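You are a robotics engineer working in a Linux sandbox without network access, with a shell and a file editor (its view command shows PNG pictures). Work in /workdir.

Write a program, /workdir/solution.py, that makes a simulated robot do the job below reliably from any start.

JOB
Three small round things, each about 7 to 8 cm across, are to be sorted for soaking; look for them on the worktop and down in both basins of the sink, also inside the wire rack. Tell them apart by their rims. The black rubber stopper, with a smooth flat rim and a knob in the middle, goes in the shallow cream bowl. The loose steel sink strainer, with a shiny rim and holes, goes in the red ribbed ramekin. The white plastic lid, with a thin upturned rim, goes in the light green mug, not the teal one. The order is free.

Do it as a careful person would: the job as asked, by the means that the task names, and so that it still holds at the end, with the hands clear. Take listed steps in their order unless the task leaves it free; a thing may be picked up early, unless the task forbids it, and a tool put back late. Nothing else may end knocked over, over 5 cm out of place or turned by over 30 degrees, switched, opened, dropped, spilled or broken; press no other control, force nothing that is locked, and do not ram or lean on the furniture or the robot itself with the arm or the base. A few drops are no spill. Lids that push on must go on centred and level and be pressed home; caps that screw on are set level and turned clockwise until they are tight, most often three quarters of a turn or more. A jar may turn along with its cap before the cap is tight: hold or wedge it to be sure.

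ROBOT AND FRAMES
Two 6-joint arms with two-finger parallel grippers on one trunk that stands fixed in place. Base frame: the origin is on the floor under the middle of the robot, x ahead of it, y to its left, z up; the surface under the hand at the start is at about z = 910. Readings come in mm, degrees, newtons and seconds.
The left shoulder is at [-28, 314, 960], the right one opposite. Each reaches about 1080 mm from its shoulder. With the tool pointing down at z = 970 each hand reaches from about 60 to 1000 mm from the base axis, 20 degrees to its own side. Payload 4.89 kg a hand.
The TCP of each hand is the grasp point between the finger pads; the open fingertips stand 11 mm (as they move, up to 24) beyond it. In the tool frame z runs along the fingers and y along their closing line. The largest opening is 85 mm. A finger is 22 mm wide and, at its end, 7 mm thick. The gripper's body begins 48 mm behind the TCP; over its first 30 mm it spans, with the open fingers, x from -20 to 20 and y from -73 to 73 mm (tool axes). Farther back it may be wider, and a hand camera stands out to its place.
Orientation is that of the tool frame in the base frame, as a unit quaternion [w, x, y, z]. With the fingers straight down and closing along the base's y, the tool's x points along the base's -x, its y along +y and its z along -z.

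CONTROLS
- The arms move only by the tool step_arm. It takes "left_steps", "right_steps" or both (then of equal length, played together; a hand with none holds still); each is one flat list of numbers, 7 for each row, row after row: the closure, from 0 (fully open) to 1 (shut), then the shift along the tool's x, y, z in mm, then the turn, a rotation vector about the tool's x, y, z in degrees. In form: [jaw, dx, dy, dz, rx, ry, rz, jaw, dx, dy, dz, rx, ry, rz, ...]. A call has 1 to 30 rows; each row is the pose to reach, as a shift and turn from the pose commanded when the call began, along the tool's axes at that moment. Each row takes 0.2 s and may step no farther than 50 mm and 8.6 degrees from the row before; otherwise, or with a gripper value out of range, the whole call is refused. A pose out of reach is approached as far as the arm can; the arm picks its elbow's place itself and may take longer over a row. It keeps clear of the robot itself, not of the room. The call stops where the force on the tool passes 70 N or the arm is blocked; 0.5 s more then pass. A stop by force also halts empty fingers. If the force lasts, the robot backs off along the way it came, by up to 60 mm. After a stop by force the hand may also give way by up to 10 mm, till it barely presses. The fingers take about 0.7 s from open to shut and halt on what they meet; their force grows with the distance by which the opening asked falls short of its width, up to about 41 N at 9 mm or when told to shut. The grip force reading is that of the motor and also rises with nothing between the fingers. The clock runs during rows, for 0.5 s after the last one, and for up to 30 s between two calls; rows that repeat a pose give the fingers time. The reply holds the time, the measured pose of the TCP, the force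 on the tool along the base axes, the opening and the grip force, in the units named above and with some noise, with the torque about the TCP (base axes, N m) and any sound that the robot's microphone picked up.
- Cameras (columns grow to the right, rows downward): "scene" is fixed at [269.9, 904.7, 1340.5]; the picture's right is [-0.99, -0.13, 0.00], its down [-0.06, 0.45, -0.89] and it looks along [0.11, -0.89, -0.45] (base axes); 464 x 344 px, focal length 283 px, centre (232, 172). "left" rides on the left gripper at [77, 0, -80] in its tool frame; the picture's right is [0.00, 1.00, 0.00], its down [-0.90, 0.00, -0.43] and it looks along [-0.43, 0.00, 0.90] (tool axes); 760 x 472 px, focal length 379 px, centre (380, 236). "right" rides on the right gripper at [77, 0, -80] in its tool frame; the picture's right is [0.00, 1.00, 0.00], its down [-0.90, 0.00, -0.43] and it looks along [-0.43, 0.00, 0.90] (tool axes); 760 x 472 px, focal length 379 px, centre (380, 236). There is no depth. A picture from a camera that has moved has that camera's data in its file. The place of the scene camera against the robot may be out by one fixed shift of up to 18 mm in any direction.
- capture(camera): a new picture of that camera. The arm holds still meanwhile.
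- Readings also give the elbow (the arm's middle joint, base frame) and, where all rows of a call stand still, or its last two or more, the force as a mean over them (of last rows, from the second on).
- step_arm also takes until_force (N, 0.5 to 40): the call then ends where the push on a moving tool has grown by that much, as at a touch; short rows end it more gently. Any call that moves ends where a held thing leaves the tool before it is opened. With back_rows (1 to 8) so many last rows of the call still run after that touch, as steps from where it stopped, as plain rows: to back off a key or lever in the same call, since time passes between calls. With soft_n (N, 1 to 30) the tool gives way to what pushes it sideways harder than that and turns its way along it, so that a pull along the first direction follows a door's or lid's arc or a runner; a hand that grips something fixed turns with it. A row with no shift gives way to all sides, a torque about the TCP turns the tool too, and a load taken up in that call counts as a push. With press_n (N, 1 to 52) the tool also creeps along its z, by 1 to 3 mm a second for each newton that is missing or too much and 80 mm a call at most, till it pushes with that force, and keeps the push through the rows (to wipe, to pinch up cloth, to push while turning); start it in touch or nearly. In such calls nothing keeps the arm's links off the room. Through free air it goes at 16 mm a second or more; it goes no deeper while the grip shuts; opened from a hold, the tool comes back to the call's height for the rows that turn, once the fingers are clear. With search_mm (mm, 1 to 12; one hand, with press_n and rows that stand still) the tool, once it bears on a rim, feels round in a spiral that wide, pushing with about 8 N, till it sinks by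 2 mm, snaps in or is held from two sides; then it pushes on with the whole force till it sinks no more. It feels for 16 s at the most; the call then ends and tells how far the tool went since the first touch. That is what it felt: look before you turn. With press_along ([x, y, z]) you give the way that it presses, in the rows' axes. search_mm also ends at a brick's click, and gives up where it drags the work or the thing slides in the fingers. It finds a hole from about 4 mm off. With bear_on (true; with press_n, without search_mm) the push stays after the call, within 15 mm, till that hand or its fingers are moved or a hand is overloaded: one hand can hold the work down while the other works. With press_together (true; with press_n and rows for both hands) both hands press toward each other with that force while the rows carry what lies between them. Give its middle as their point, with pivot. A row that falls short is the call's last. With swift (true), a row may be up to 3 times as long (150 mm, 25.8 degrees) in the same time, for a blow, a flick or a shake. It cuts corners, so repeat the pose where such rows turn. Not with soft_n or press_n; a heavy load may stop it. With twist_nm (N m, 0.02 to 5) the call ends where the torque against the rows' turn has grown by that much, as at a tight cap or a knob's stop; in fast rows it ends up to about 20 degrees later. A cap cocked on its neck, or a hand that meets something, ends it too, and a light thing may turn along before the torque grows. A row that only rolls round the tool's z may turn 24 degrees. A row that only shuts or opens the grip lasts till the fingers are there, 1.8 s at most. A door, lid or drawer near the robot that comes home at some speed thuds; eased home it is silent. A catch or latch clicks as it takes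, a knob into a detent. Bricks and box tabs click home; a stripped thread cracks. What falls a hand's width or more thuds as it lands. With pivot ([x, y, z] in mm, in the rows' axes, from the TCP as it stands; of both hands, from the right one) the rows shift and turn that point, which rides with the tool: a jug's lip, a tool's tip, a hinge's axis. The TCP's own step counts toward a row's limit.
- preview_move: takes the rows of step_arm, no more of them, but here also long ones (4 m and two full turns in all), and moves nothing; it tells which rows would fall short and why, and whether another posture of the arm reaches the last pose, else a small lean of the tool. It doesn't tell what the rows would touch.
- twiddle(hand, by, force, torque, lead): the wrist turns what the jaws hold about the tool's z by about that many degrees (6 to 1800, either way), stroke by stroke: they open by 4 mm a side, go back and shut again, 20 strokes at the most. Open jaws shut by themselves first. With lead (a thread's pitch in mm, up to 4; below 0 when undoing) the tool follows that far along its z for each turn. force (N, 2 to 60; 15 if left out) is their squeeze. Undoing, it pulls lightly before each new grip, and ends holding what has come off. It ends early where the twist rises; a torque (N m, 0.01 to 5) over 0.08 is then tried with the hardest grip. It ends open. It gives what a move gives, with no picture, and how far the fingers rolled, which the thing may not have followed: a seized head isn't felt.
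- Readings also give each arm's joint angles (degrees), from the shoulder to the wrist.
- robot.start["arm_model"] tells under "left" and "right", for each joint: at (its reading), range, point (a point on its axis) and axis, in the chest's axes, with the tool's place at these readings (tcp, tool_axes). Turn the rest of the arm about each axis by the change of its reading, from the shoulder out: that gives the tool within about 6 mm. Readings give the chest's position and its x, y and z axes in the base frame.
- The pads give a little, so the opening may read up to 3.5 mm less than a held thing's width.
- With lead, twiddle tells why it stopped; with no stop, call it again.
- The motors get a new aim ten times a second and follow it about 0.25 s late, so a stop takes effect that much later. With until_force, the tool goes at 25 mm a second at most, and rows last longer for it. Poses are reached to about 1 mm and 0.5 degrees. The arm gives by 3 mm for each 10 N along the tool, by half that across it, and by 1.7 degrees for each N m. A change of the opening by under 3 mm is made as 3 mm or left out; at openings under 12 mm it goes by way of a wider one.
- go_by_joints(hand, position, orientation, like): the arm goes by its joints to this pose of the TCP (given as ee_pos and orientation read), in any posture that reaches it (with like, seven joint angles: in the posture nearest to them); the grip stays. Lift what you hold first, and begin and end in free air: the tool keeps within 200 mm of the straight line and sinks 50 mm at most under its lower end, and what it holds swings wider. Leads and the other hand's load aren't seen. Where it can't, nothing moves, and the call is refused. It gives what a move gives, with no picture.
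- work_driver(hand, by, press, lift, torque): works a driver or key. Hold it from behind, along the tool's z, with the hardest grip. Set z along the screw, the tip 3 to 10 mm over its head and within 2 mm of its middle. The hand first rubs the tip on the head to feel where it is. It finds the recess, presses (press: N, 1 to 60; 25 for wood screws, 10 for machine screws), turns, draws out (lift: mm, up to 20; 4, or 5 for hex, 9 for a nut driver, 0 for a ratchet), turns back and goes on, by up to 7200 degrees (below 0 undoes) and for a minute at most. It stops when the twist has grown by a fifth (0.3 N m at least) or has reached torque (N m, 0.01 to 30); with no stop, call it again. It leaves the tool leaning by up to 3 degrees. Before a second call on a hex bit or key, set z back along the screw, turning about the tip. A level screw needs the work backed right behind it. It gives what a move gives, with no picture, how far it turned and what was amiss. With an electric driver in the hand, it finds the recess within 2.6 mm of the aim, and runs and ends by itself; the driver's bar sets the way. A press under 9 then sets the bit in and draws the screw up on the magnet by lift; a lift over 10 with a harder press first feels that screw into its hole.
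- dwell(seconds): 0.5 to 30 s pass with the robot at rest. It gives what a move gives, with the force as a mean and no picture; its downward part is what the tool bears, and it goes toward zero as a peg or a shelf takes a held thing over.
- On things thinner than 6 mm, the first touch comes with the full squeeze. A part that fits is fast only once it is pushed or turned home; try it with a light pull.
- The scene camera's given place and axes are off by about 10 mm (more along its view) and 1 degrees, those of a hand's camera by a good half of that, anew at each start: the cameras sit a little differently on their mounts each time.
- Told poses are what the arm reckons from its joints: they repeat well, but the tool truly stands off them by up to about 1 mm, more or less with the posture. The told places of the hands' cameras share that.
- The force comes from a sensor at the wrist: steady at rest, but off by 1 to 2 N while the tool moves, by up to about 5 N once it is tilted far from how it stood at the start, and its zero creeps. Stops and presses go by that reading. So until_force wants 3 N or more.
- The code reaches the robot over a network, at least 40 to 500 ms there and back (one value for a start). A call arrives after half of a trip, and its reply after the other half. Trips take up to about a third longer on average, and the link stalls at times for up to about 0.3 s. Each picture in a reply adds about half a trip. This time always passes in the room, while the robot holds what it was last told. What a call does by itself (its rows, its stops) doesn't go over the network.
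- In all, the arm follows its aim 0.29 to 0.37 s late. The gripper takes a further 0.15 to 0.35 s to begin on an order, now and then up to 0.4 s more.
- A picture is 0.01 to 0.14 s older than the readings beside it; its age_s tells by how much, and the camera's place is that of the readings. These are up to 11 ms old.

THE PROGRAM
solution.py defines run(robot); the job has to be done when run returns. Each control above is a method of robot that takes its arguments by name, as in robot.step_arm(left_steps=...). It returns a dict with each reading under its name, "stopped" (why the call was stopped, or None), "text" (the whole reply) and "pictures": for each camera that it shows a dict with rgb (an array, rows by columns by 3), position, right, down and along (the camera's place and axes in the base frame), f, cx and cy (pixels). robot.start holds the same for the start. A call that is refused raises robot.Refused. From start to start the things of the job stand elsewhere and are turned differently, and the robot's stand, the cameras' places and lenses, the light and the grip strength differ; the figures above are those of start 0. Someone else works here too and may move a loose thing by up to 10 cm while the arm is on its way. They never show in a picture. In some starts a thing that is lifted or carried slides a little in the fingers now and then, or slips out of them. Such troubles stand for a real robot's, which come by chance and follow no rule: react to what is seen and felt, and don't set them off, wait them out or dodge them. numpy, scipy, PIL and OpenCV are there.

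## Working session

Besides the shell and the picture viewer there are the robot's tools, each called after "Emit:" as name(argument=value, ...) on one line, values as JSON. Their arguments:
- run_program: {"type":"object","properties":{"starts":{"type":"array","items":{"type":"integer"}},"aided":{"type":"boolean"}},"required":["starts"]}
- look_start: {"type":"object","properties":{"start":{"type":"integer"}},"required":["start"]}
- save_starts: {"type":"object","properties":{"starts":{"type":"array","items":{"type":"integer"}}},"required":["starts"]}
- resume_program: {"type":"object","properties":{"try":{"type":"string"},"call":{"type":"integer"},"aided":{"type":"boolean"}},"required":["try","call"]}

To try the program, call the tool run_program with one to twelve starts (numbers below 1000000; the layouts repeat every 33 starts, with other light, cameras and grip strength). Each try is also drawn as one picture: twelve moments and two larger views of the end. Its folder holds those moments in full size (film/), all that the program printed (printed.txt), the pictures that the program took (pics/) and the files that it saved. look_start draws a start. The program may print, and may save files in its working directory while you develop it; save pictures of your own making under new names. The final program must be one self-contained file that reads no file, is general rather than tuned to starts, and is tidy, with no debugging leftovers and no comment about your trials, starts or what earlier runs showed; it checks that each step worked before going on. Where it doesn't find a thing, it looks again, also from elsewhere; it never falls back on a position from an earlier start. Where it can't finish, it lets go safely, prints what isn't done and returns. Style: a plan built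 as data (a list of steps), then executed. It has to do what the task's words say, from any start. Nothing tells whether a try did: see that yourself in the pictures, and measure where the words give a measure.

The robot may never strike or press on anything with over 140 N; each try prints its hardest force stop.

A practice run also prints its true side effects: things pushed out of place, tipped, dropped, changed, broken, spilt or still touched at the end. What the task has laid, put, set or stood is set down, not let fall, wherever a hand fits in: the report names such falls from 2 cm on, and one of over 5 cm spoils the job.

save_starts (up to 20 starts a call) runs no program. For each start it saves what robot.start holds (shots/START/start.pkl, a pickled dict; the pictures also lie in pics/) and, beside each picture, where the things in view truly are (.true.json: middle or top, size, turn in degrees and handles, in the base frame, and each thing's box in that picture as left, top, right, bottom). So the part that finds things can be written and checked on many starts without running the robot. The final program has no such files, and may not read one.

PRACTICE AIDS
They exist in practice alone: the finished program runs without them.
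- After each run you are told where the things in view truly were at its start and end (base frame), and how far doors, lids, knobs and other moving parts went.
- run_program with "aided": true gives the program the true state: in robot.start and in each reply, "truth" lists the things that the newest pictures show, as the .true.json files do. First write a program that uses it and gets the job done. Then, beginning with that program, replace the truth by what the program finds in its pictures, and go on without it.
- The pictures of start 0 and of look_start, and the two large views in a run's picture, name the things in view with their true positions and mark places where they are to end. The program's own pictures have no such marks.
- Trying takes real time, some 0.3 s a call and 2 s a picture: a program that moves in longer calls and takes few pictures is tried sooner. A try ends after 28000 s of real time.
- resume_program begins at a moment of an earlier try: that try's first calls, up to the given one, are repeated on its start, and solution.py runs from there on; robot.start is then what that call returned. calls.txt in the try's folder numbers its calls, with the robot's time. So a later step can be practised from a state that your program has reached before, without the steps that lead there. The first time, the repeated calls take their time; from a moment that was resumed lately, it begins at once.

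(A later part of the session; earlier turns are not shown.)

View /workdir/v/a.png

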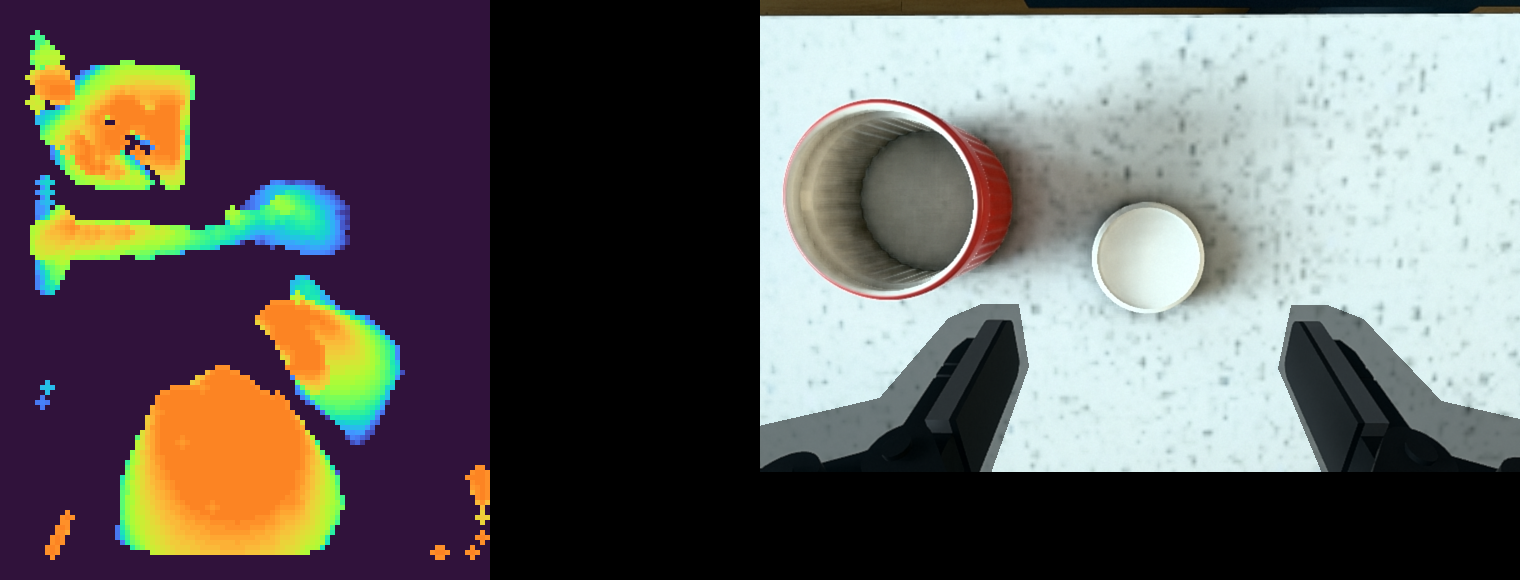

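```bash
cd /workdir && ls -la . src dev runs && wc -l src/*.py && cat src/p1_model.py
```

```text
.:
total 5600
drwxr-xr-x  9 agent agent    4096 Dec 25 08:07 .
drwxr-xr-x 22 root  root     4096 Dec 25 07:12 ..
-rw-r--r--  1 agent agent  149480 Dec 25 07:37 H.npy
-rw-r--r--  1 agent agent    2684 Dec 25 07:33 ba.py
-rw-r--r--  1 agent agent     766 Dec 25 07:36 ba2.py
-rw-r--r--  1 agent agent     863 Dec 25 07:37 cal0.pkl
-rw-r--r--  1 agent agent    1012 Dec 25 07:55 common.py
drwxr-xr-x  2 agent agent    4096 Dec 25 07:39 dev
-rw-r--r--  1 agent agent     798 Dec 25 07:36 geo.py
-rw-r--r--  1 agent agent     755 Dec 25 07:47 m10.py
-rw-r--r--  1 agent agent     313 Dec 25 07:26 m2.py
-rw-r--r--  1 agent agent     230 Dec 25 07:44 m3.py
-rw-r--r--  1 agent agent     317 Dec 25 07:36 m4.py
-rw-r--r--  1 agent agent     778 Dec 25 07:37 m5.py
-rw-r--r--  1 agent agent    2010 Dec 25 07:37 m6.py
-rw-r--r--  1 agent agent     477 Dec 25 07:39 m7.py
-rw-r--r--  1 agent agent     820 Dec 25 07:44 m8.py
-rw-r--r--  1 agent agent    1366 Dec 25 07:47 m9.py
-rw-r--r--  1 agent agent    1049 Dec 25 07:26 mont.py
drwxr-xr-x  2 agent agent    4096 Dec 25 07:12 pics
-rw-r--r--  1 agent agent 5456768 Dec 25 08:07 rack.npy
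drwxr-xr-x  5 agent agent    4096 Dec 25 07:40 runs
drwxr-xr-x 42 agent agent    4096 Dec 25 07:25 shots
-rw-r--r--  1 agent agent    4700 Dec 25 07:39 solution.py
drwxr-xr-x  2 agent agent    4096 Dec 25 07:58 src
drwxr-xr-x  3 agent agent    4096 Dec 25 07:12 start0
-rw-r--r--  1 agent agent     551 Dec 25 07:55 t1.py
-rw-r--r--  1 agent agent    1451 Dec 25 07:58 t2.py
-rw-r--r--  1 agent agent     674 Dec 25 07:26 tab.py
-rw-r--r--  1 agent agent    1083 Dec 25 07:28 tab2.py
drwxr-xr-x  2 agent agent    4096 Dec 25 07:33 v

dev:
total 20
drwxr-xr-x 2 agent agent 4096 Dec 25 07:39 .
drwxr-xr-x 9 agent agent 4096 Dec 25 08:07 ..
-rw-r--r-- 1 agent agent 1745 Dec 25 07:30 base.py
-rw-r--r-- 1 agent agent 1496 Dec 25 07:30 e1.py
-rw-r--r-- 1 agent agent 2955 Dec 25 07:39 e2.py

runs:
total 20
drwxr-xr-x 5 agent agent 4096 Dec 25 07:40 .
drwxr-xr-x 9 agent agent 4096 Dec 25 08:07 ..
drwxr-xr-x 3 agent agent 4096 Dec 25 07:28 003_start13
drwxr-xr-x 4 agent agent 4096 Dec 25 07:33 004_start0
drwxr-xr-x 4 agent agent 4096 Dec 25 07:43 005_start0

src:
total 56
drwxr-xr-x 2 agent agent  4096 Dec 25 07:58 .
drwxr-xr-x 9 agent agent  4096 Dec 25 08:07 ..
-rw-r--r-- 1 agent agent 17010 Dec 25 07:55 p1_model.py
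-rw-r--r-- 1 agent agent  9277 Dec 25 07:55 p2_view.py
-rw-r--r-- 1 agent agent  7710 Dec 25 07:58 p3_detect.py
-rw-r--r-- 1 agent agent  6273 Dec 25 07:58 p4_grip.py
  374 src/p1_model.py
  190 src/p2_view.py
  165 src/p3_detect.py
  131 src/p4_grip.py
  860 total
"""Sort the sink stopper, the sink strainer and the plastic lid into their dishes.

Lengths are in mm. Poses are in the robot's base frame. The kitchen is described in the
sink's frame: the origin is the middle of the sink's front edge, the first axis runs to the
back, the second to the left. Every loose thing of the job is found in the pictures.
"""
import itertools
from dataclasses import dataclass

import cv2
import numpy as np
from scipy import ndimage, optimize
from scipy.spatial.transform import Rotation

UP = np.array([0.0, 0.0, 1.0])

# ---------------------------------------------------------------- the kitchen and its things

WORKTOP, WORKTOP_UNDERSIDE, WORKTOP_FRONT = 910.0, 880.0, -122.0
SINK_LENGTH, SINK_HALF_WIDTH, BASIN_FLOOR, DIVIDER_TOP = 460.0, 390.0, 638.0, 772.0
RACK_MIDDLE, RACK_HALF, RACK_FLOOR, RACK_TOP = (224.0, -189.0), (189.0, 158.0), 655.0, 755.0
DRAIN, DRAIN_RADIUS = (330.0, 156.0), 42.0

# Room that the arms leave alone, as capsules (one end, other end, radius).
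KEEP_OUT = [
    ((513, 0, 910), (513, 0, 1210), 40),         # tap: riser, arc, spout and lever
    ((513, 0, 1210), (480, 8, 1280), 32),
    ((480, 8, 1280), (416, 25, 1303), 32),
    ((416, 25, 1303), (345, 43, 1270), 32),
    ((345, 43, 1270), (303, 54, 1170), 34),
    ((513, 0, 1070), (453, -107, 1131), 28),
    ((520, -290, 915), (520, 370, 915), 65),     # ledge behind the sink
    ((530, 367, 910), (510, 367, 1000), 50),     # soap dispenser
    ((720, 230, 950), (720, 230, 960), 150),     # fruit bowl
    ((602, -346, 910), (602, -346, 1100), 80),   # vase and flowers
    ((602, -346, 1300), (602, -346, 1380), 185),
    ((428, -773, 910), (428, -773, 985), 55),    # back row of the worktop
    ((608, -810, 910), (608, -810, 1030), 60),
    ((518, -983, 910), (518, -983, 1040), 80),
    ((548, -1263, 910), (548, -1263, 980), 160),
    ((860, -1300, 1000), (860, -600, 1000), 190),
]


@dataclass(frozen=True)
class Thing:
    """A thing to be sorted, and how the fingers take it. Heights count from its foot."""
    name: str
    radius: float
    height: float
    width: float       # between the pads
    opening: float     # on the way in and out
    grip_z: float      # middle of the part that is gripped
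    tips_z: float      # lowest point of the fingertips
    side_lean: int     # degrees that the tool may lean along its closing line
    slack: float       # degrees that the thing may be off level when it is let go


@dataclass(frozen=True)
class Dish:
    """A dish on the worktop. Heights count from the worktop."""
    name: str
    radius: float
    height: float
    handle: float      # how far anything stands out beyond the rim
    seat_z: float      # where the foot of its thing is when the fingers open
    narrow: bool       # too narrow for the fingers with the thing between them


STOPPER = Thing("sink stopper", 40.5, 25, 39, 60, 17, 8.5, 0, 12)
STRAINER = Thing("sink strainer", 41, 31, 12, 23, 25, 10.5, 15, 8)
LID = Thing("plastic lid", 31, 10, 62, 80, 6, 1.5, 0, 45)
BOWL = Dish("cream bowl", 87, 45, 0, 8, False)
RAMEKIN = Dish("red ramekin", 44.5, 46, 0, 24, False)
MUG = Dish("light green mug", 42.5, 90, 40, 90, True)

PLAN = [
    {"step": "find_sink"},
    {"step": "survey", "hand": "right"},
    {"step": "survey", "hand": "left"},
    {"step": "sort", "thing": LID, "dish": MUG},
    {"step": "sort", "thing": STOPPER, "dish": BOWL},
    {"step": "sort", "thing": STRAINER, "dish": RAMEKIN},
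    {"step": "review"},
]


class Trouble(Exception):
    """A step did not go as planned."""


# ---------------------------------------------------------------- geometry

def norm(v):
    return np.linalg.norm(v, axis=-1)


def dot(u, v):
    return np.sum(u * v, axis=-1)


def turn_z(angle):
    return Rotation.from_rotvec([0, 0, angle]).as_matrix()


def tool_axes(angles):
    """Tool axes for rows of (yaw, pitch, roll) in degrees; all zero is straight down."""
    turned = Rotation.from_euler("ZYX", np.asarray(angles) * [1, -1, 1], degrees=True)
    return turned.as_matrix() * [-1, 1, -1]


def capsule_distance(points, a, b, radius):
    line, rel = b - a, points - a
    t = np.clip(dot(rel, line) / dot(line, line), 0, 1)
    return norm(rel - t[..., None] * line) - radius


def corner_distance(u, v):
    """Signed distance to the solid where both u and v are negative."""
    return np.hypot(np.maximum(u, 0), np.maximum(v, 0)) + np.minimum(np.maximum(u, v), 0)


def circle(radius, count):
    angle = np.arange(count) * 2 * np.pi / count
    return radius * np.column_stack([np.cos(angle), np.sin(angle), np.zeros(count)])


# ---------------------------------------------------------------- the arms

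def link_angle(gap):
    return np.arcsin((gap / 2 - 5.65) / 57.4)


def finger_reach(gap):
    """How far the fingertips stand beyond the TCP at this opening."""
    return 57.4 * np.cos(link_angle(gap)) - 32.9


def hand_balls(gap):
    """The hand as balls (x, y, z, radius) in its tool frame, without the very fingertips."""
    tip, swing = finger_reach(gap), link_angle(85.3) - link_angle(gap)
    knuckle = np.array([30.6 + 31.5 * np.cos(swing) + 4.1 * np.sin(swing),
                        -83.5 + 31.5 * np.sin(swing) - 4.1 * np.cos(swing)])
    joint = np.array([gap / 2 + 25.5, tip - 51])
    finger = [(gap / 2 + 7, tip - 20), (gap / 2 + 8, tip - 35), (gap / 2 + 10, tip - 48)]
    finger += list(np.linspace(joint, knuckle, 5))
    balls = [(x, side * y, z, 8) for y, z in finger for side in (-1, 1) for x in (-6, 6)]
    balls += [(0, y, z, 21) for y, z in ((0, -65), (-22, -82), (22, -82), (-24, -100), (24, -100))]
    balls += [(0, 0, z, 43) for z in (-128, -155, -190, -225, -262)]
    balls += [(81, 0, -100, 24), (52, 0, -115, 12), (-45, 0, -95, 21), (-45, 0, -114, 21)]
    return np.array(balls, float)


@dataclass
class Hold:
    """A held thing with its foot and its upright axis in the tool frame."""
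    thing: Thing
    foot: np.ndarray
    axes: np.ndarray

    def balls(self):
        ring = circle(self.thing.radius - 12, 10) + 12 * UP
        return np.column_stack([self.foot + ring @ self.axes.T, np.full(len(ring), 12.0)])


class Arm:
    """One arm. A posture is (bearing, upper arm, forearm, wrist link, side lean, spin) in rad."""
    UPPER, FORE, WRIST, TOOL, OFFSET = 425.0, 392.0, 100.0, 242.0, 134.0
    TRAVEL = np.array([650.0, 550.0, 400.0, 220.0, 220.0, 70.0])    # mm of motion for each rad

    def __init__(self, name, start):
        self.name = name
        self.side = 1 if name == "left" else -1
        self.base = np.add(start["chest position"], start["arm_model"][name]["point"][0])
        self.mount = np.zeros(6)    # correction of the camera's told place and axes
        self.closure = 0.0
        self.hold = None
        self.read(start)

    def read(self, reply):
        w, x, y, z = reply[self.name + "_orientation"]
        self.tcp = np.array(reply[self.name + "_ee_pos"], float)
        self.axes = Rotation.from_quat([x, y, z, w]).as_matrix()
        self.gap = float(np.clip(reply[self.name + "_finger_gap"], 0, 85.3))
        self.posture = self.solve(self.tcp, self.axes)[0]

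    @staticmethod
    def plane(bearing):
        out = np.stack([np.cos(bearing), np.sin(bearing), 0 * bearing], -1)
        return out, np.cross(UP, out)

    def chain(self, posture):
        """The links as capsules, the TCP and the tool axes."""
        out, left = self.plane(posture[..., 0])
        sin, cos = np.sin(posture)[..., None], np.cos(posture)[..., None]
        upper, fore, link = (out * sin[..., i, :] + UP * cos[..., i, :] for i in (1, 2, 3))
        inward = -self.side * left
        z = np.cross(left, link) * cos[..., 4, :] - inward * sin[..., 4, :]
        x = -link * cos[..., 5, :] + np.cross(z, link) * sin[..., 5, :]
        shoulder = self.base + 138 * inward
        elbow = self.base + 7 * inward + self.UPPER * upper
        wrist = elbow + self.FORE * fore
        bend = wrist + (self.OFFSET - 7) * inward
        head = bend + self.WRIST * link
        links = [(shoulder, elbow + 131 * inward, 58), (elbow, elbow + 140 * inward, 64),
                 (elbow, wrist, 50), (wrist - 20 * inward, bend, 50), (bend - 10 * link, head, 50)]
        return links, head + self.TOOL * z, np.stack([x, np.cross(z, x), z], -1)

    def solve(self, tcp, axes):
        """The elbow-up posture for each pose, and whether the joints allow it."""
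        x, z = axes[..., 0], axes[..., 2]
        head = tcp - self.TOOL * z - self.base
        span = np.maximum(np.hypot(head[..., 0], head[..., 1]), self.OFFSET)
        bearing = np.arctan2(head[..., 1], head[..., 0]) + self.side * np.arcsin(self.OFFSET / span)
        out, left = self.plane(bearing)
        lean = np.arcsin(self.side * dot(z, left))
        pitch = np.arctan2(-z[..., 2], dot(z, out))
        link = out * np.sin(pitch)[..., None] + UP * np.cos(pitch)[..., None]
        spin = np.arctan2(dot(x, np.cross(z, link)), -dot(x, link))
        r, h = dot(head - self.WRIST * link, out), dot(head - self.WRIST * link, UP)
        cos = (r * r + h * h - self.UPPER ** 2 - self.FORE ** 2) / (2 * self.UPPER * self.FORE)
        bend = np.arccos(np.clip(cos, -1, 1))
        upper = np.arctan2(r, h) - np.arctan2(self.FORE * np.sin(bend),
                                              self.UPPER + self.FORE * np.cos(bend))
        posture = np.stack([bearing, upper, upper + bend, pitch, lean, spin], -1)
        return posture, self.allows(posture) & (span > self.OFFSET + 25)

    @staticmethod
    def allows(posture):
        bearing, upper, fore, pitch, lean, spin = np.degrees(np.moveaxis(posture, -1, 0))
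        return ((abs(bearing) < 130) & (abs(upper - 15) < 85) & (abs(fore - upper - 84) < 72)
                & (abs(pitch - 90) < 65) & (abs(lean) < 50) & (abs(spin) < 170))

    def capsules(self):
        """The whole arm as it stands, for the other arm to keep off."""
        links, tcp, axes = self.chain(self.posture)
        return links + [(tcp - 30 * axes[:, 2], tcp - self.TOOL * axes[:, 2], 95),
                        (self.base - 160 * UP, self.base + 10 * UP, 75)]

    def clearance(self, posture, room, gap, hold=None):
        """The least distance from the arm and its load to anything else, for each posture."""
        links, tcp, axes = self.chain(posture)
        balls = hand_balls(gap) if hold is None else np.vstack([hand_balls(gap), hold.balls()])
        hand = tcp[:, None] + balls[:, :3] @ np.swapaxes(axes, 1, 2)
        points, radii = [hand], [balls[:, 3]]
        for (a, b, radius), count, first in zip(links, (4, 2, 10, 5, 4), (0.4, 0, 0, 0, 0)):
            points.append(np.stack([a + t * (b - a) for t in np.linspace(first, 1, count)], 1))
            radii.append(np.full(count, radius))
        free = np.min(room.distance(np.concatenate(points, 1), self) - np.concatenate(radii), 1)
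        shoulder, elbow, radius = links[0]
        own = [(shoulder[:, None], elbow[:, None], radius + 10),
               (self.base, shoulder[:, None], 75), (self.base - 160 * UP, self.base, 80)]
        for capsule in own:
            free = np.minimum(free, np.min(capsule_distance(hand, *capsule) - balls[:, 3], 1))
        return free


# ---------------------------------------------------------------- what the arms must not touch

class Room:
    """The kitchen as far as it is known: the sink's place, the things seen, the rack's load."""
    CELL, GRID_CORNER, GRID_SHAPE = 4.0, np.array([0.0, -390.0, 650.0]), (116, 98, 60)

    def __init__(self, arms):
        self.arms = arms
        self.places = {}        # thing or dish -> its foot
        self.in_hand = None     # the thing being taken or carried, which is no obstacle
        self.rack_load = None   # distance to what lies in the rack, on a grid
        self.set_sink((0, 0, 0))

    def set_sink(self, pose):
        self.sink = np.array(pose, float)
        self.origin, self.axes = np.array([pose[0], pose[1], 0.0]), turn_z(pose[2])

    def to_sink(self, points):
        return (points - self.origin) @ self.axes

    def to_base(self, points):
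        return np.asarray(points, float) @ self.axes.T + self.origin

    def zone_floor(self, point):
        """The height of what a thing at this place stands on."""
        a, b, _ = self.to_sink(point)
        if not (0 < a < SINK_LENGTH and abs(b) < SINK_HALF_WIDTH):
            return WORKTOP
        return BASIN_FLOOR if b > 0 else RACK_FLOOR

    def furniture_distance(self, points):
        a, b, z = np.moveaxis(self.to_sink(points), -1, 0)
        inset = 3 + 20 * np.clip((WORKTOP_UNDERSIDE - z) / 240, 0, 1)
        wall = np.minimum(np.minimum(a, SINK_LENGTH - a), SINK_HALF_WIDTH - abs(b)) - inset
        top = corner_distance(np.maximum(wall, WORKTOP_FRONT - a), z - WORKTOP)
        divider = corner_distance(abs(b) - 20, z - DIVIDER_TOP - 3)
        return np.minimum(np.minimum(top, divider), z - BASIN_FLOOR)

    def rack_distance(self, local):
        u, v = (abs(local[..., i] - RACK_MIDDLE[i]) - RACK_HALF[i] for i in (0, 1))
        outside = np.maximum(np.maximum(u, v), (u + v + 38) / np.sqrt(2))
        slope = 0.22 * np.maximum(RACK_TOP - local[..., 2], 0)
        free = corner_distance(abs(outside + slope) - 2, local[..., 2] - RACK_TOP)
        if self.rack_load is None:
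            return np.minimum(free, corner_distance(outside, local[..., 2] - RACK_TOP - 80))
        cell = np.moveaxis((local - self.GRID_CORNER) / self.CELL, -1, 0)
        load = ndimage.map_coordinates(self.rack_load, cell, order=1, mode="constant", cval=99)
        return np.minimum(free, load)

    def distance(self, points, arm=None):
        """The distance from each point to the nearest obstacle, the other arm included."""
        local = self.to_sink(points)
        free = np.minimum(self.furniture_distance(points), 99)
        low = local[..., 2] < WORKTOP
        free[low] = np.minimum(free[low], self.rack_distance(local[low]))
        capsules = [(self.to_base(a), self.to_base(b), radius) for a, b, radius in KEEP_OUT]
        capsules.append((700 * UP, 1700 * UP, 70))    # the robot's mast
        capsules += [c for other in self.arms if arm not in (None, other) for c in other.capsules()]
        for a, b, radius in capsules:
            near = np.all(abs(points - (a + b) / 2) < abs(b - a) / 2 + radius + 99, -1)
            free[near] = np.minimum(free[near], capsule_distance(points[near], a, b, radius))
        for item, foot in self.places.items():
            if item is self.in_hand:
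                continue
            r, rise = norm(points[..., :2] - foot[:2]), points[..., 2] - foot[2] - item.height
            if isinstance(item, Thing):
                free = np.minimum(free, corner_distance(r - item.radius, rise))
                continue
            hollow = item.radius - 4 - r
            free = np.minimum(free, corner_distance(np.maximum(hollow, r - item.radius), rise))
            beside = np.maximum(hollow, r - item.radius - item.handle)
            free = np.minimum(free, corner_distance(beside, rise + 10))
        return free


def find_route(arm, goal, room, gap, margin=30.0):
    """Postures that lead from where the arm is to the goal without touching anything."""
    start = arm.posture
    ends = np.minimum(arm.clearance(np.array([start, goal]), room, gap, arm.hold), margin) - 2
    hand_ends = room.to_sink(arm.chain(np.array([start, goal]))[1])
    front = min(WORKTOP_FRONT + 40, hand_ends[:, 0].min() - 10) if arm.hold else -np.inf

    def length(a, b):
        return norm((a - b) * Arm.TRAVEL)

    def passable(way):
        wanted = np.minimum(ends[0] + 0.12 * length(way, start), ends[1] + 0.12 * length(way, goal))
        free = arm.clearance(way, room, gap, arm.hold) >= np.minimum(wanted, margin)
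        return free & (room.to_sink(arm.chain(way)[1])[:, 0] > front)

    def straight(a, b):
        return passable(np.linspace(a, b, int(length(a, b) / 18) + 2)).all()

    if straight(start, goal):
        return [goal]
    rng = np.random.default_rng(0)
    for spread in (90, 180, 320):
        share = np.clip(rng.uniform(-0.4, 1.4, (500, 1)), 0, 1)
        noise = rng.normal(0, spread, (500, 6)) * [1, 1, 1, 0.12, 0.12, 0.08] / Arm.TRAVEL
        vias = start + share * (goal - start) + noise
        vias = vias[Arm.allows(vias) & passable(vias)]
        vias = vias[np.argsort(length(vias, start) + length(vias, goal))][:150]
        firsts, lasts = [], []
        for via in vias:
            first, last = straight(start, via), straight(via, goal)
            if first and last:
                return [via, goal]
            firsts += [via] * int(first)
            lasts += [via] * int(last)
        pairs = sorted(itertools.product(firsts, lasts),
                       key=lambda p: length(start, p[0]) + length(*p) + length(p[1], goal))
        for first, last in pairs[:300]:
            if straight(first, last):
                return [first, last, goal]
    raise Trouble(f"the {arm.name} arm has no free way")
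```

```bash
cd /workdir && cat src/p2_view.py
```

```text
# ---------------------------------------------------------------- pictures

class View:
    """A picture with its camera; a hand's picture knows what the hand itself hides."""

    def __init__(self, picture, arm=None):
        self.rgb, self.arm = picture["rgb"], arm
        self.focal = picture["f"]
        self.centre = np.array([picture["cx"], picture["cy"]]) - 0.5
        self.told_place = np.array(picture["position"], float)
        told = np.column_stack([picture["right"], picture["down"], picture["along"]])
        self.told_axes = Rotation.from_matrix(told).as_matrix()
        if arm:
            self.tcp, self.tool, self.gap, self.hold = arm.tcp, arm.axes, arm.gap, arm.hold

    def camera(self, mount=None):
        if mount is None:
            mount = self.arm.mount if self.arm else np.zeros(6)
        twist = Rotation.from_rotvec(mount[3:], degrees=True).as_matrix()
        return self.told_place + self.told_axes @ mount[:3], self.told_axes @ twist

    def project(self, points):
        place, axes = self.camera()
        rel = (points - place) @ axes
        return self.centre + self.focal * rel[..., :2] / np.maximum(rel[..., 2:], 1)

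    def on_plane(self, pixels, z, mount=None):
        place, axes = self.camera(mount)
        rays = np.column_stack([(pixels - self.centre) / self.focal, np.ones(len(pixels))]) @ axes.T
        return place + rays * (z - place[2]) / rays[:, 2:]

    def unhidden(self, with_load=False):
        """The pixels that show neither the fingers nor what they hold."""
        mask = np.ones(self.rgb.shape[:2], np.uint8)
        if not self.arm:
            return mask
        pad = 1.5 if self.arm.mount.any() else 10
        tip, half = finger_reach(self.gap), self.gap / 2
        sections = [(11, half, half + 8, tip), (11, half, half + 15, tip - 7),
                    (12, half, half + 16, tip - 36), (15, half - 1, half + 35, tip - 46),
                    (19, max(half - 22, 0), 76, -60)]
        solids = [np.array([(sx * (x + pad), side * y, z + pad) for x, y0, y1, z in pair
                            for sx in (-1, 1) for y in (y0 - pad, y1 + pad)])
                  for pair in zip(sections, sections[1:]) for side in (-1, 1)]
        if self.hold and not with_load:
            rim = circle(self.hold.thing.radius + 4, 24)
            body = np.vstack([rim - 4 * UP, rim + self.hold.thing.height * UP])
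            solids.append(self.hold.foot + body @ self.hold.axes.T)
        for solid in solids:
            pixels = np.clip(self.project(self.tcp + solid @ self.tool.T), -3000, 3000)
            cv2.fillConvexPoly(mask, cv2.convexHull(pixels.astype(np.int32)), 0)
        return mask

    def sample(self, points, with_load=False):
        """The colours at a grid of points, and which of them are in sight."""
        pixels = np.clip(self.project(points), -9, 9999).astype(np.float32)
        colour = cv2.remap(self.rgb, pixels, None, cv2.INTER_CUBIC, borderMode=cv2.BORDER_REPLICATE)
        seen = cv2.remap(self.unhidden(with_load), pixels, None, cv2.INTER_NEAREST)
        return colour.astype(np.float32), seen > 0


def level_grid(a_range, b_range, z, step):
    a, b = np.meshgrid(np.arange(*a_range, step), np.arange(*b_range, step), indexing="ij")
    return np.dstack([a, b, np.full(a.shape, z)]).astype(float)


def blur(image, sigma):
    return cv2.GaussianBlur(image, (0, 0), sigma)


def slide(image, kernel):
    return cv2.filter2D(image.astype(np.float32), -1, kernel.astype(np.float32),
                        borderType=cv2.BORDER_CONSTANT)


def peak(score):
    """The row and column of a map's highest point, to a fraction of a cell."""
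    i, j = np.unravel_index(np.argmax(score), score.shape)
    padded = np.pad(score, 1, mode="edge")
    lines = padded[i:i + 3, j + 1], padded[i + 1, j:j + 3]
    return np.array([i, j]) + [0.5 * (a - c) / min(a - 2 * b + c, -1e-9) for a, b, c in lines]


def on_worktop(local, inset=0.0):
    a, b = local[..., 0], local[..., 1]
    hole = corner_distance(abs(a - SINK_LENGTH / 2) - SINK_LENGTH / 2, abs(b) - SINK_HALF_WIDTH)
    return (hole > inset) & (a > WORKTOP_FRONT + inset)


def spot_sink(views):
    """The sink's rough pose: where a dark opening of its size lies in a bright worktop."""
    step = 10
    grid = level_grid((-600, 1800), (-1300, 1900), WORKTOP, step)
    evidence = np.zeros(grid.shape[:2], np.float32)
    for view in views:
        colour, seen = view.sample(grid)
        seen &= norm(grid - view.told_place) < 1400
        level = np.log(colour.min(-1) + 10)
        evidence += seen * np.clip(3 * (level - np.percentile(level[seen], 90) + 0.5), -1, 1)
    offsets = level_grid((-700, 701), (-700, 701), 0, step)
    middle, best = np.array([SINK_LENGTH / 2, 0, 0]), (-np.inf, None)
    for yaw in np.radians(np.arange(-75, 76, 2.5)):
        local = offsets @ turn_z(yaw) + middle
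        a, b = local[..., 0], abs(local[..., 1])
        around = (a > WORKTOP_FRONT) & (a < SINK_LENGTH) & (b < SINK_HALF_WIDTH + 120)
        score = slide(evidence, around * np.where(on_worktop(local), 1.0, -0.6))
        if score.max() > best[0]:
            origin = grid[0, 0] + np.append(peak(score) * step, 0) - turn_z(yaw) @ middle
            best = score.max(), (origin[0], origin[1], yaw)
    return np.array(best[1])


def fit_sink(views, pose, widths):
    """Refine the sink's pose on the edges between the bright worktop and the dark basins."""
    along_a, along_b = np.arange(40, SINK_LENGTH - 40, 10), np.arange(-350, 351, 10)
    edge = [(0, b, -1, 0) for b in along_b]
    edge += [(a, s * SINK_HALF_WIDTH, 0, s) for a in along_a for s in (-1, 1)]
    edge = np.array(edge, float)
    edge, outward = np.pad(edge[:, :2], ((0, 0), (0, 1))), np.pad(edge[:, 2:], ((0, 0), (0, 1)))
    images = [(view, np.log(blur(view.rgb.min(-1).astype(np.float32), 1) + 10), view.unhidden())
              for view in views]

    def mismatch(x, width):
        axes = turn_z(x[2] / 400)
        rim, normal = edge @ axes.T + [x[0], x[1], 0], outward @ axes.T
        total = 0.0
        for view, level, mask in images:
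            face_seen = dot(view.camera()[0] - rim, normal) < 0
            line = rim + np.where(face_seen, WORKTOP_UNDERSIDE, WORKTOP)[:, None] * UP
            steps = np.array([-1, -0.6, -0.2, 0.2, 0.6, 1])[:, None, None] * width
            pixels = np.clip(view.project(line + steps * normal), -9, 9999).astype(np.float32)
            values = cv2.remap(level, pixels, None, cv2.INTER_LINEAR)
            seen = cv2.remap(mask, pixels, None, cv2.INTER_NEAREST).all(0)
            total -= np.sum(seen * np.tanh(values[3:].mean(0) - values[:3].mean(0)))
        return total

    x = pose * [1, 1, 400]
    for width in widths:
        simplex = x + np.vstack([np.zeros(3), np.eye(3) * width / 2])
        x = optimize.minimize(mismatch, x, (width,), "Nelder-Mead",
                              options={"initial_simplex": simplex, "xatol": 0.2, "fatol": 0.2}).x
    return x / [1, 1, 400]


def speckle_matches(views, room, reach):
    """Pixels in pairs of views that show the same speckles of the worktop."""
    half = 22
    local = level_grid((WORKTOP_FRONT, 460), (-1050, 0), WORKTOP, 1)
    grid, flats = room.to_base(local), []
    for view in views:
        colour, seen = view.sample(grid)
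        level = np.log(colour.mean(-1) + 20)
        usable = seen & on_worktop(local, 12) & (norm(grid - view.camera()[0]) < 650)
        flats.append((view, np.clip(blur(level, 1.2) - blur(level, 4), -0.04, 0.04),
                      ndimage.minimum_filter(usable, 2 * half + 9)))
    border, matches = half + reach, []
    for (one, flat_1, ok_1), (two, flat_2, ok_2) in itertools.combinations(flats, 2):
        found = []
        for i in range(border, grid.shape[0] - border, 36):
            for j in range(border, grid.shape[1] - border, 36):
                if not (ok_1[i, j] and ok_2[i, j]):
                    continue
                patch = flat_1[i - half:i + half + 1, j - half:j + half + 1]
                area = flat_2[i - border:i + border + 1, j - border:j + border + 1]
                score = cv2.matchTemplate(area, patch, cv2.TM_CCOEFF_NORMED)
                if score.max() > 0.6:
                    shift = room.axes @ np.append(peak(score) - reach, 0)
                    found.append((one.project(grid[i, j]), two.project(grid[i, j] + shift)))
        if len(found) >= 5:
            matches.append((one, two, *np.swapaxes(found, 0, 1)))
    return matches


def calibrate(arm, views, room):
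    """Correct the hand camera's mount so that its views of the worktop agree; True if they do."""
    for reach, scales in ((30, (6, 2, 0.7)), (5, (0.4,))):
        matches = speckle_matches(views, room, reach)
        if len(matches) < 3:
            return False

        def errors(mount):
            gaps = [one.on_plane(p, WORKTOP, mount) - two.on_plane(q, WORKTOP, mount)
                    for one, two, p, q in matches]
            return np.concatenate([np.vstack(gaps)[:, :2].ravel(), mount / [30, 30, 30, 3, 3, 3]])

        for scale in scales:
            arm.mount = optimize.least_squares(errors, arm.mount, loss="cauchy", f_scale=scale).x
    return np.sum(abs(errors(arm.mount)) < 0.6) > max(100, 0.5 * len(errors(arm.mount)))
```

```bash
cd /workdir && cat src/p3_detect.py src/p4_grip.py
```

```text
# ---------------------------------------------------------------- finding round things

def ramp(value, low, high):
    return np.clip((value - low) / (high - low), 0, 1)


class Flat:
    """A view laid flat on a plane at 1 mm a cell, with measures taken round each cell."""

    def __init__(self, colour, seen):
        self.seen = seen
        self.level = np.log(colour + 8)
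        smooth = blur(self.level, 1.0)
        slope = (np.gradient(smooth, axis=0) + 1j * np.gradient(smooth, axis=1))
        self.edges = np.mean(slope ** 2, -1)    # an edge's strength and twice its direction

    @staticmethod
    def band(inner, outer):
        reach = int(outer) + 2
        offset = np.add.outer(np.arange(-reach, reach + 1), 1j * np.arange(-reach, reach + 1))
        weight = ramp(abs(offset), inner - 1, inner) * ramp(abs(offset), outer + 1, outer)
        return weight / weight.sum(), np.angle(offset)

    def share_seen(self, inner, outer):
        return slide(self.seen, self.band(inner, outer)[0])

    def mean(self, values, inner, outer):
        total = slide(values * self.seen, self.band(inner, outer)[0])
        return total / np.maximum(self.share_seen(inner, outer), 0.05)

    def roundness(self, inner, outer, faint):
        """1 where edges in the band run round the cell, -1 where they run out from it."""
        field = self.seen * self.edges / (abs(self.edges) + faint ** 2)
        weight, angle = self.band(inner, outer)
        total = (slide(field.real, weight * np.cos(2 * angle))
                 + slide(field.imag, weight * np.sin(2 * angle)))
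        return total / np.maximum(self.share_seen(inner, outer), 0.4)

    def brighter(self, inside, outside):
        grey = self.level.mean(-1)
        return self.mean(grey, *inside) - self.mean(grey, *outside)

    def tinted(self, weights, inside, outside):
        tint = self.level @ np.array(weights, np.float32)
        return self.mean(tint, *inside) - self.mean(tint, *outside)


def lid_score(flat):
    """A plain white disc with a round edge."""
    edge = flat.roundness(28.5, 31, 0.008)
    rough = flat.mean(ramp(np.sqrt(abs(flat.edges)), 0.006, 0.03), 0, 23)
    white = ramp(flat.brighter((0, 26), (35, 50)), -0.2, -0.03)
    return edge * ramp(rough, 0.4, 0.15) * white * ramp(flat.share_seen(0, 31), 0.4, 0.7)


def stopper_score(flat):
    """A disc that is darker than what it lies on and has no bright spots."""
    edge = flat.roundness(39, 41, 0.03)
    dark = ramp(flat.brighter((22, 38), (43, 52)), -0.05, -0.3)
    rough = flat.mean(ramp(np.sqrt(abs(flat.edges)), 0.08, 0.2), 0, 34)
    return edge * dark * ramp(rough, 0.25, 0.1) * ramp(flat.share_seen(0, 40), 0.4, 0.7)


def strainer_score(flat):
    """A round rim with slots that run out from the middle."""
    rim = np.maximum(flat.roundness(37, 41, 0.04), 0)
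    slots = np.maximum(-flat.roundness(24, 31, 0.04), 0)
    return np.sqrt(rim * slots) * ramp(flat.share_seen(0, 41), 0.4, 0.7)


def bowl_score(flat):
    """A wide round rim with a yellowish inside."""
    cream = ramp(flat.tinted((0, 1, -1), (0, 80), (95, 115)), 0.01, 0.06)
    return flat.roundness(85, 88, 0.008) * cream


def ramekin_score(flat):
    """A thin red ring with a pale inside."""
    red = ramp(flat.tinted((1, -0.5, -0.5), (42, 45), (28, 38)), 0.0, 0.15)
    return flat.roundness(41, 45, 0.015) * red


def mug_score(flat):
    """A round rim with a green inside; in teal, blue is as strong as green."""
    green = np.minimum(flat.level[..., 1] - flat.level[..., 0], flat.level[..., 1] - flat.level[..., 2])
    return flat.roundness(40.5, 43, 0.015) * ramp(flat.mean(green, 25, 40), 0.04, 0.14)


# item -> (its score, the height above its foot of the edge that is scored, the least score)
SIGNS = {LID: (lid_score, 8, 0.3), STOPPER: (stopper_score, 4, 0.3),
         STRAINER: (strainer_score, 22, 0.3), BOWL: (bowl_score, 44, 0.25),
         RAMEKIN: (ramekin_score, 45, 0.25), MUG: (mug_score, 89, 0.25)}


def in_sight(room, view, local):
    """Which points, in the sink's frame, the worktop and the divider leave in sight."""
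    eye = room.to_sink(view.camera()[0])
    seen = norm(local - eye) < 750
    if local[..., 2].max() < WORKTOP:
        for z in (WORKTOP, WORKTOP_UNDERSIDE):
            if eye[2] > z:
                a, b, _ = np.moveaxis(local + (eye - local) * (z - local[..., 2:])
                                      / (eye[2] - local[..., 2:]), -1, 0)
                seen &= (a > 0) & (a < SINK_LENGTH) & (abs(b) < SINK_HALF_WIDTH)
    return seen


def score_map(item, view, room, floor, a_range, b_range):
    """How well each place on a floor fits the item; also the places, in the sink's frame."""
    score, rise, _ = SIGNS[item]
    pad = int(item.radius) + 30
    local = level_grid((a_range[0] - pad, a_range[1] + pad), (b_range[0] - pad, b_range[1] + pad),
                       floor + rise, 1)
    colour, seen = view.sample(room.to_base(local))
    fit = score(Flat(colour, seen & in_sight(room, view, local)))
    return fit[pad:-pad, pad:-pad], local[pad:-pad, pad:-pad] - rise * UP


ZONES = {WORKTOP: ((WORKTOP_FRONT, 560), (-1250, 700)),
         BASIN_FLOOR: ((45, SINK_LENGTH - 45), (45, SINK_HALF_WIDTH - 45)),
         RACK_FLOOR: ((45, SINK_LENGTH - 45), (45 - SINK_HALF_WIDTH, -45))}


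def detect(item, view, room, near=None, within=0, ruled_out=()):
    """The best score for the item in a view and its foot; with near, only round that place."""
    best = 0.0, None
    floors = list(ZONES) if isinstance(item, Thing) else [WORKTOP]
    for floor in floors if near is None else [room.zone_floor(near)]:
        a_range, b_range = ZONES[floor]
        if near is not None:
            a_range, b_range = ((int(c - within), int(c + within)) for c in room.to_sink(near)[:2])
        fit, local = score_map(item, view, room, floor, a_range, b_range)
        fit *= on_worktop(local) == (floor == WORKTOP)
        if floor == BASIN_FLOOR:
            fit *= norm(local[..., :2] - DRAIN) > 18
        for place in ruled_out:
            fit *= norm(local - room.to_sink(place)) > 25
        if fit.max() > best[0]:
            best = fit.max(), room.to_base(local[0, 0] + np.append(peak(fit), 0))
    return best


def carve_rack(views, room, skip):
    """A distance grid of the rack's load: cells that look coloured or bright from all sides."""
    local = Room.GRID_CORNER + Room.CELL * np.moveaxis(np.indices(Room.GRID_SHAPE), 0, -1)
    local = local.reshape(Room.GRID_SHAPE[0], -1, 3)
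    solid = (local[..., 2] < RACK_TOP + 80) & (room.furniture_distance(room.to_base(local)) > 8)
    solid &= norm(local[..., :2] - room.to_sink(skip)[:2]) > 46
    floor = level_grid((60, 400), (-330, -50), RACK_FLOOR, 4)
    for view in views:
        colour, seen = view.sample(room.to_base(floor))
        grey = colour[seen & (colour.max(-1) < np.percentile(colour[seen].max(-1), 60))].mean(0)
        level = np.log((blur(view.rgb.astype(np.float32), 1) + 12) / (grey + 12))
        full = (np.ptp(level, axis=-1) > 0.5) | (level.min(-1) > 1.0)
        full = ndimage.binary_opening(ndimage.binary_closing(full), iterations=2)
        empty = (~full & (view.unhidden() > 0)).astype(np.uint8)
        empty[:4] = empty[-4:] = empty[:, :4] = empty[:, -4:] = 0
        pixels = view.project(room.to_base(local)).astype(np.float32)
        looked_through = cv2.remap(empty, pixels, None, cv2.INTER_NEAREST) > 0
        solid &= ~(looked_through & in_sight(room, view, local))
    solid = ndimage.binary_opening(solid.reshape(Room.GRID_SHAPE))
    outside, inside = ndimage.distance_transform_edt(~solid), ndimage.distance_transform_edt(solid)
    return Room.CELL * np.where(solid, 0.5 - inside, outside - 0.5)


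# ---------------------------------------------------------------- choosing how to reach

@dataclass
class Reach:
    """A tool pose at a thing or a dish, and the straight way out from it."""
    cost: float
    tcp: np.ndarray
    axes: np.ndarray
    way_out: np.ndarray


def orientations(side_lean, step=15):
    angles = np.array(list(itertools.product(range(0, 360, step), range(-45, 46, 5),
                                             range(-side_lean, side_lean + 1, 5))), float)
    return tool_axes(angles)


def lean_of(axes):
    return np.degrees(np.arccos(np.clip(-axes[..., 2, 2], -1, 1)))


def tips_drop(axes, gap):
    """How far the fingertips' lowest corner lies below their middle."""
    return 11 * abs(axes[..., 2, 0]) + (gap / 2 + 7.5) * abs(axes[..., 2, 1])


def grip_tcp(thing, foot, axes):
    """The TCP that has the pads on the thing, with the fingertips just clear of what is below."""
    rise = thing.grip_z - thing.tips_z - tips_drop(axes, thing.opening)
    slope = axes[..., 2, 0]
    across = np.sign(slope) * (np.clip(rise / np.maximum(abs(slope), 1e-6), -11, 11) - 11) / 2
    along = finger_reach(thing.width) + (rise - across * slope) / axes[..., 2, 2]
    return foot + thing.grip_z * UP - across[..., None] * axes[..., 0] - along[..., None] * axes[..., 2]


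def release_tcp(hold, seat, axes, narrow):
    """The TCP that has the held thing on its seat, or the fingertips just over a narrow mouth."""
    thing, upright = hold.thing, axes @ hold.axes[:, 2]
    tcp = seat + thing.height / 2 * (UP - upright) - axes @ hold.foot
    if narrow:
        tips = finger_reach(thing.width) * -axes[..., 2, 2] + tips_drop(axes, thing.width)
        tcp[..., 2] = seat[2] + tips + 2
    return tcp


def reach_costs(arm, room, tcp, axes, way_out, gap, hold=None):
    """A cost for each pose with its way out: upright and roomy is best; inf if it can't be."""
    shares = np.array([0, 0.15, 0.3, 0.5, 0.75, 1])
    way = tcp[:, None] + shares[:, None] * way_out[:, None]
    postures, allowed = arm.solve(way, np.repeat(axes[:, None], len(shares), 1))
    costs = np.full(len(tcp), np.inf)
    usable = np.flatnonzero(allowed.all(1) & (np.ptp(postures[..., 5], axis=1) < 1))
    for part in np.array_split(usable, len(usable) // 300 + 1) if len(usable) else []:
        free = arm.clearance(postures[part].reshape(-1, 6), room, gap).reshape(len(part), -1)
        outer = arm.clearance(postures[part, -1], room, gap, hold)
        least, pose = free.min(1), np.degrees(postures[part, 0])
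        cost = (lean_of(axes[part]) + 5 * np.maximum(12 - least, 0) + np.maximum(25 - outer, 0)
                + 0.04 * abs(pose[:, 5]) + 0.5 * np.maximum(25 - (pose[:, 2] - pose[:, 1]), 0))
        costs[part] = np.where((least > -3) & (outer > 3), cost, np.inf)
    return costs


def grip_options(arm, room, thing, foot, axes):
    tcp = grip_tcp(thing, foot, axes)
    way_out = -axes[..., 2] * (90 if foot[2] > WORKTOP - 20 else 140)
    return reach_costs(arm, room, tcp, axes, way_out, thing.opening), tcp, way_out


def release_costs(arm, room, thing, seat, narrow, axes):
    """For each way to grip, the cost of the best release at the seat that it allows."""
    tcp = grip_tcp(thing, seat, axes)
    costs = reach_costs(arm, room, tcp + 2 * narrow * UP, axes, 90 * UP + 0 * tcp, thing.opening)
    usable = np.isfinite(costs)
    if not usable.any():
        return costs
    off_level = np.degrees(np.arccos(np.clip(axes[:, 2] @ axes[usable, 2].T, -1, 1)))
    return np.where(off_level <= thing.slack, costs[usable] + 0.8 * off_level, np.inf).min(1)


def plan_grip(arm, room, thing, foot, seat, narrow, keep=None):
    """The best grip that also lets the thing be put on the seat; keep is a favoured one."""
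    axes = orientations(thing.side_lean)
    costs, tcp, way_out = grip_options(arm, room, thing, foot, axes)
    if np.isfinite(costs).any():
        costs = costs + release_costs(arm, room, thing, seat, narrow, axes)
    favour = 0 if keep is None else 8 * np.all(abs(axes - keep) < 1e-6, (1, 2))
    best = np.argmin(costs - favour)
    return Reach(costs[best], tcp[best], axes[best], way_out[best])


def plan_release(arm, room, seat, narrow):
    """The best pose in which to let go of the held thing."""
    hold = arm.hold
    axes = np.concatenate([orientations(hold.thing.side_lean), arm.axes[None]])
    off_level = np.degrees(np.arccos(np.clip(axes[:, 2] @ hold.axes[:, 2], -1, 1)))
    axes, off_level = (values[off_level <= hold.thing.slack] for values in (axes, off_level))
    tcp = release_tcp(hold, seat, axes, narrow)
    costs = reach_costs(arm, room, tcp, axes, 90 * UP + 0 * tcp, hold.thing.opening, hold)
    spin = np.degrees(abs(arm.solve(tcp, axes)[0][:, 5] - arm.posture[5]))
    costs = costs + 1.5 * off_level + 0.08 * spin
    best = np.argmin(costs)
    return Reach(costs[best], tcp[best], axes[best], 90 * UP)


def look_postures(arm, room, target, distance, slant, spin, margin):
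    """Postures that show the target above the fingers, best first.

    The view should run along slant (sink frame, per mm of descent), the hand be spun by spin.
    """
    angles = itertools.product(range(0, 360, 15), range(-40, 41, 8), range(-24, 25, 8))
    axes = np.repeat(tool_axes(list(angles)), 3, 0)
    farther = np.tile([0, 0.2, 0.45], len(axes) // 3)
    ray = axes @ [-0.27, 0, 0.963]
    eye = target - ray * (distance * (1 + farther))[:, None]
    postures, allowed = arm.solve(eye - axes @ [77, 0, -80], axes)
    wanted = room.axes @ [slant[0], slant[1], -1]
    costs = np.degrees(np.arccos(np.clip(ray @ wanted / norm(wanted), -1, 1)))
    costs += 40 * farther + 0.15 * lean_of(axes)
    if spin is None:
        costs += 0.04 * np.degrees(abs(postures[:, 5] - arm.posture[5]) + abs(postures[:, 5]))
    else:
        costs += 0.4 * abs(np.degrees(postures[:, 5]) - spin)
    shares = np.linspace(0, 0.75, 12)[:, None]
    sight = room.furniture_distance(eye[:, None] + shares * (target - eye)[:, None])
    allowed &= np.all(sight > 40 * shares[:, 0], 1)
    order = [i for i in np.argsort(costs) if allowed[i]]
    for first in range(0, len(order), 100):
        some = postures[order[first:first + 100]]
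        yield from some[arm.clearance(some, room, arm.gap, arm.hold) > margin]
```

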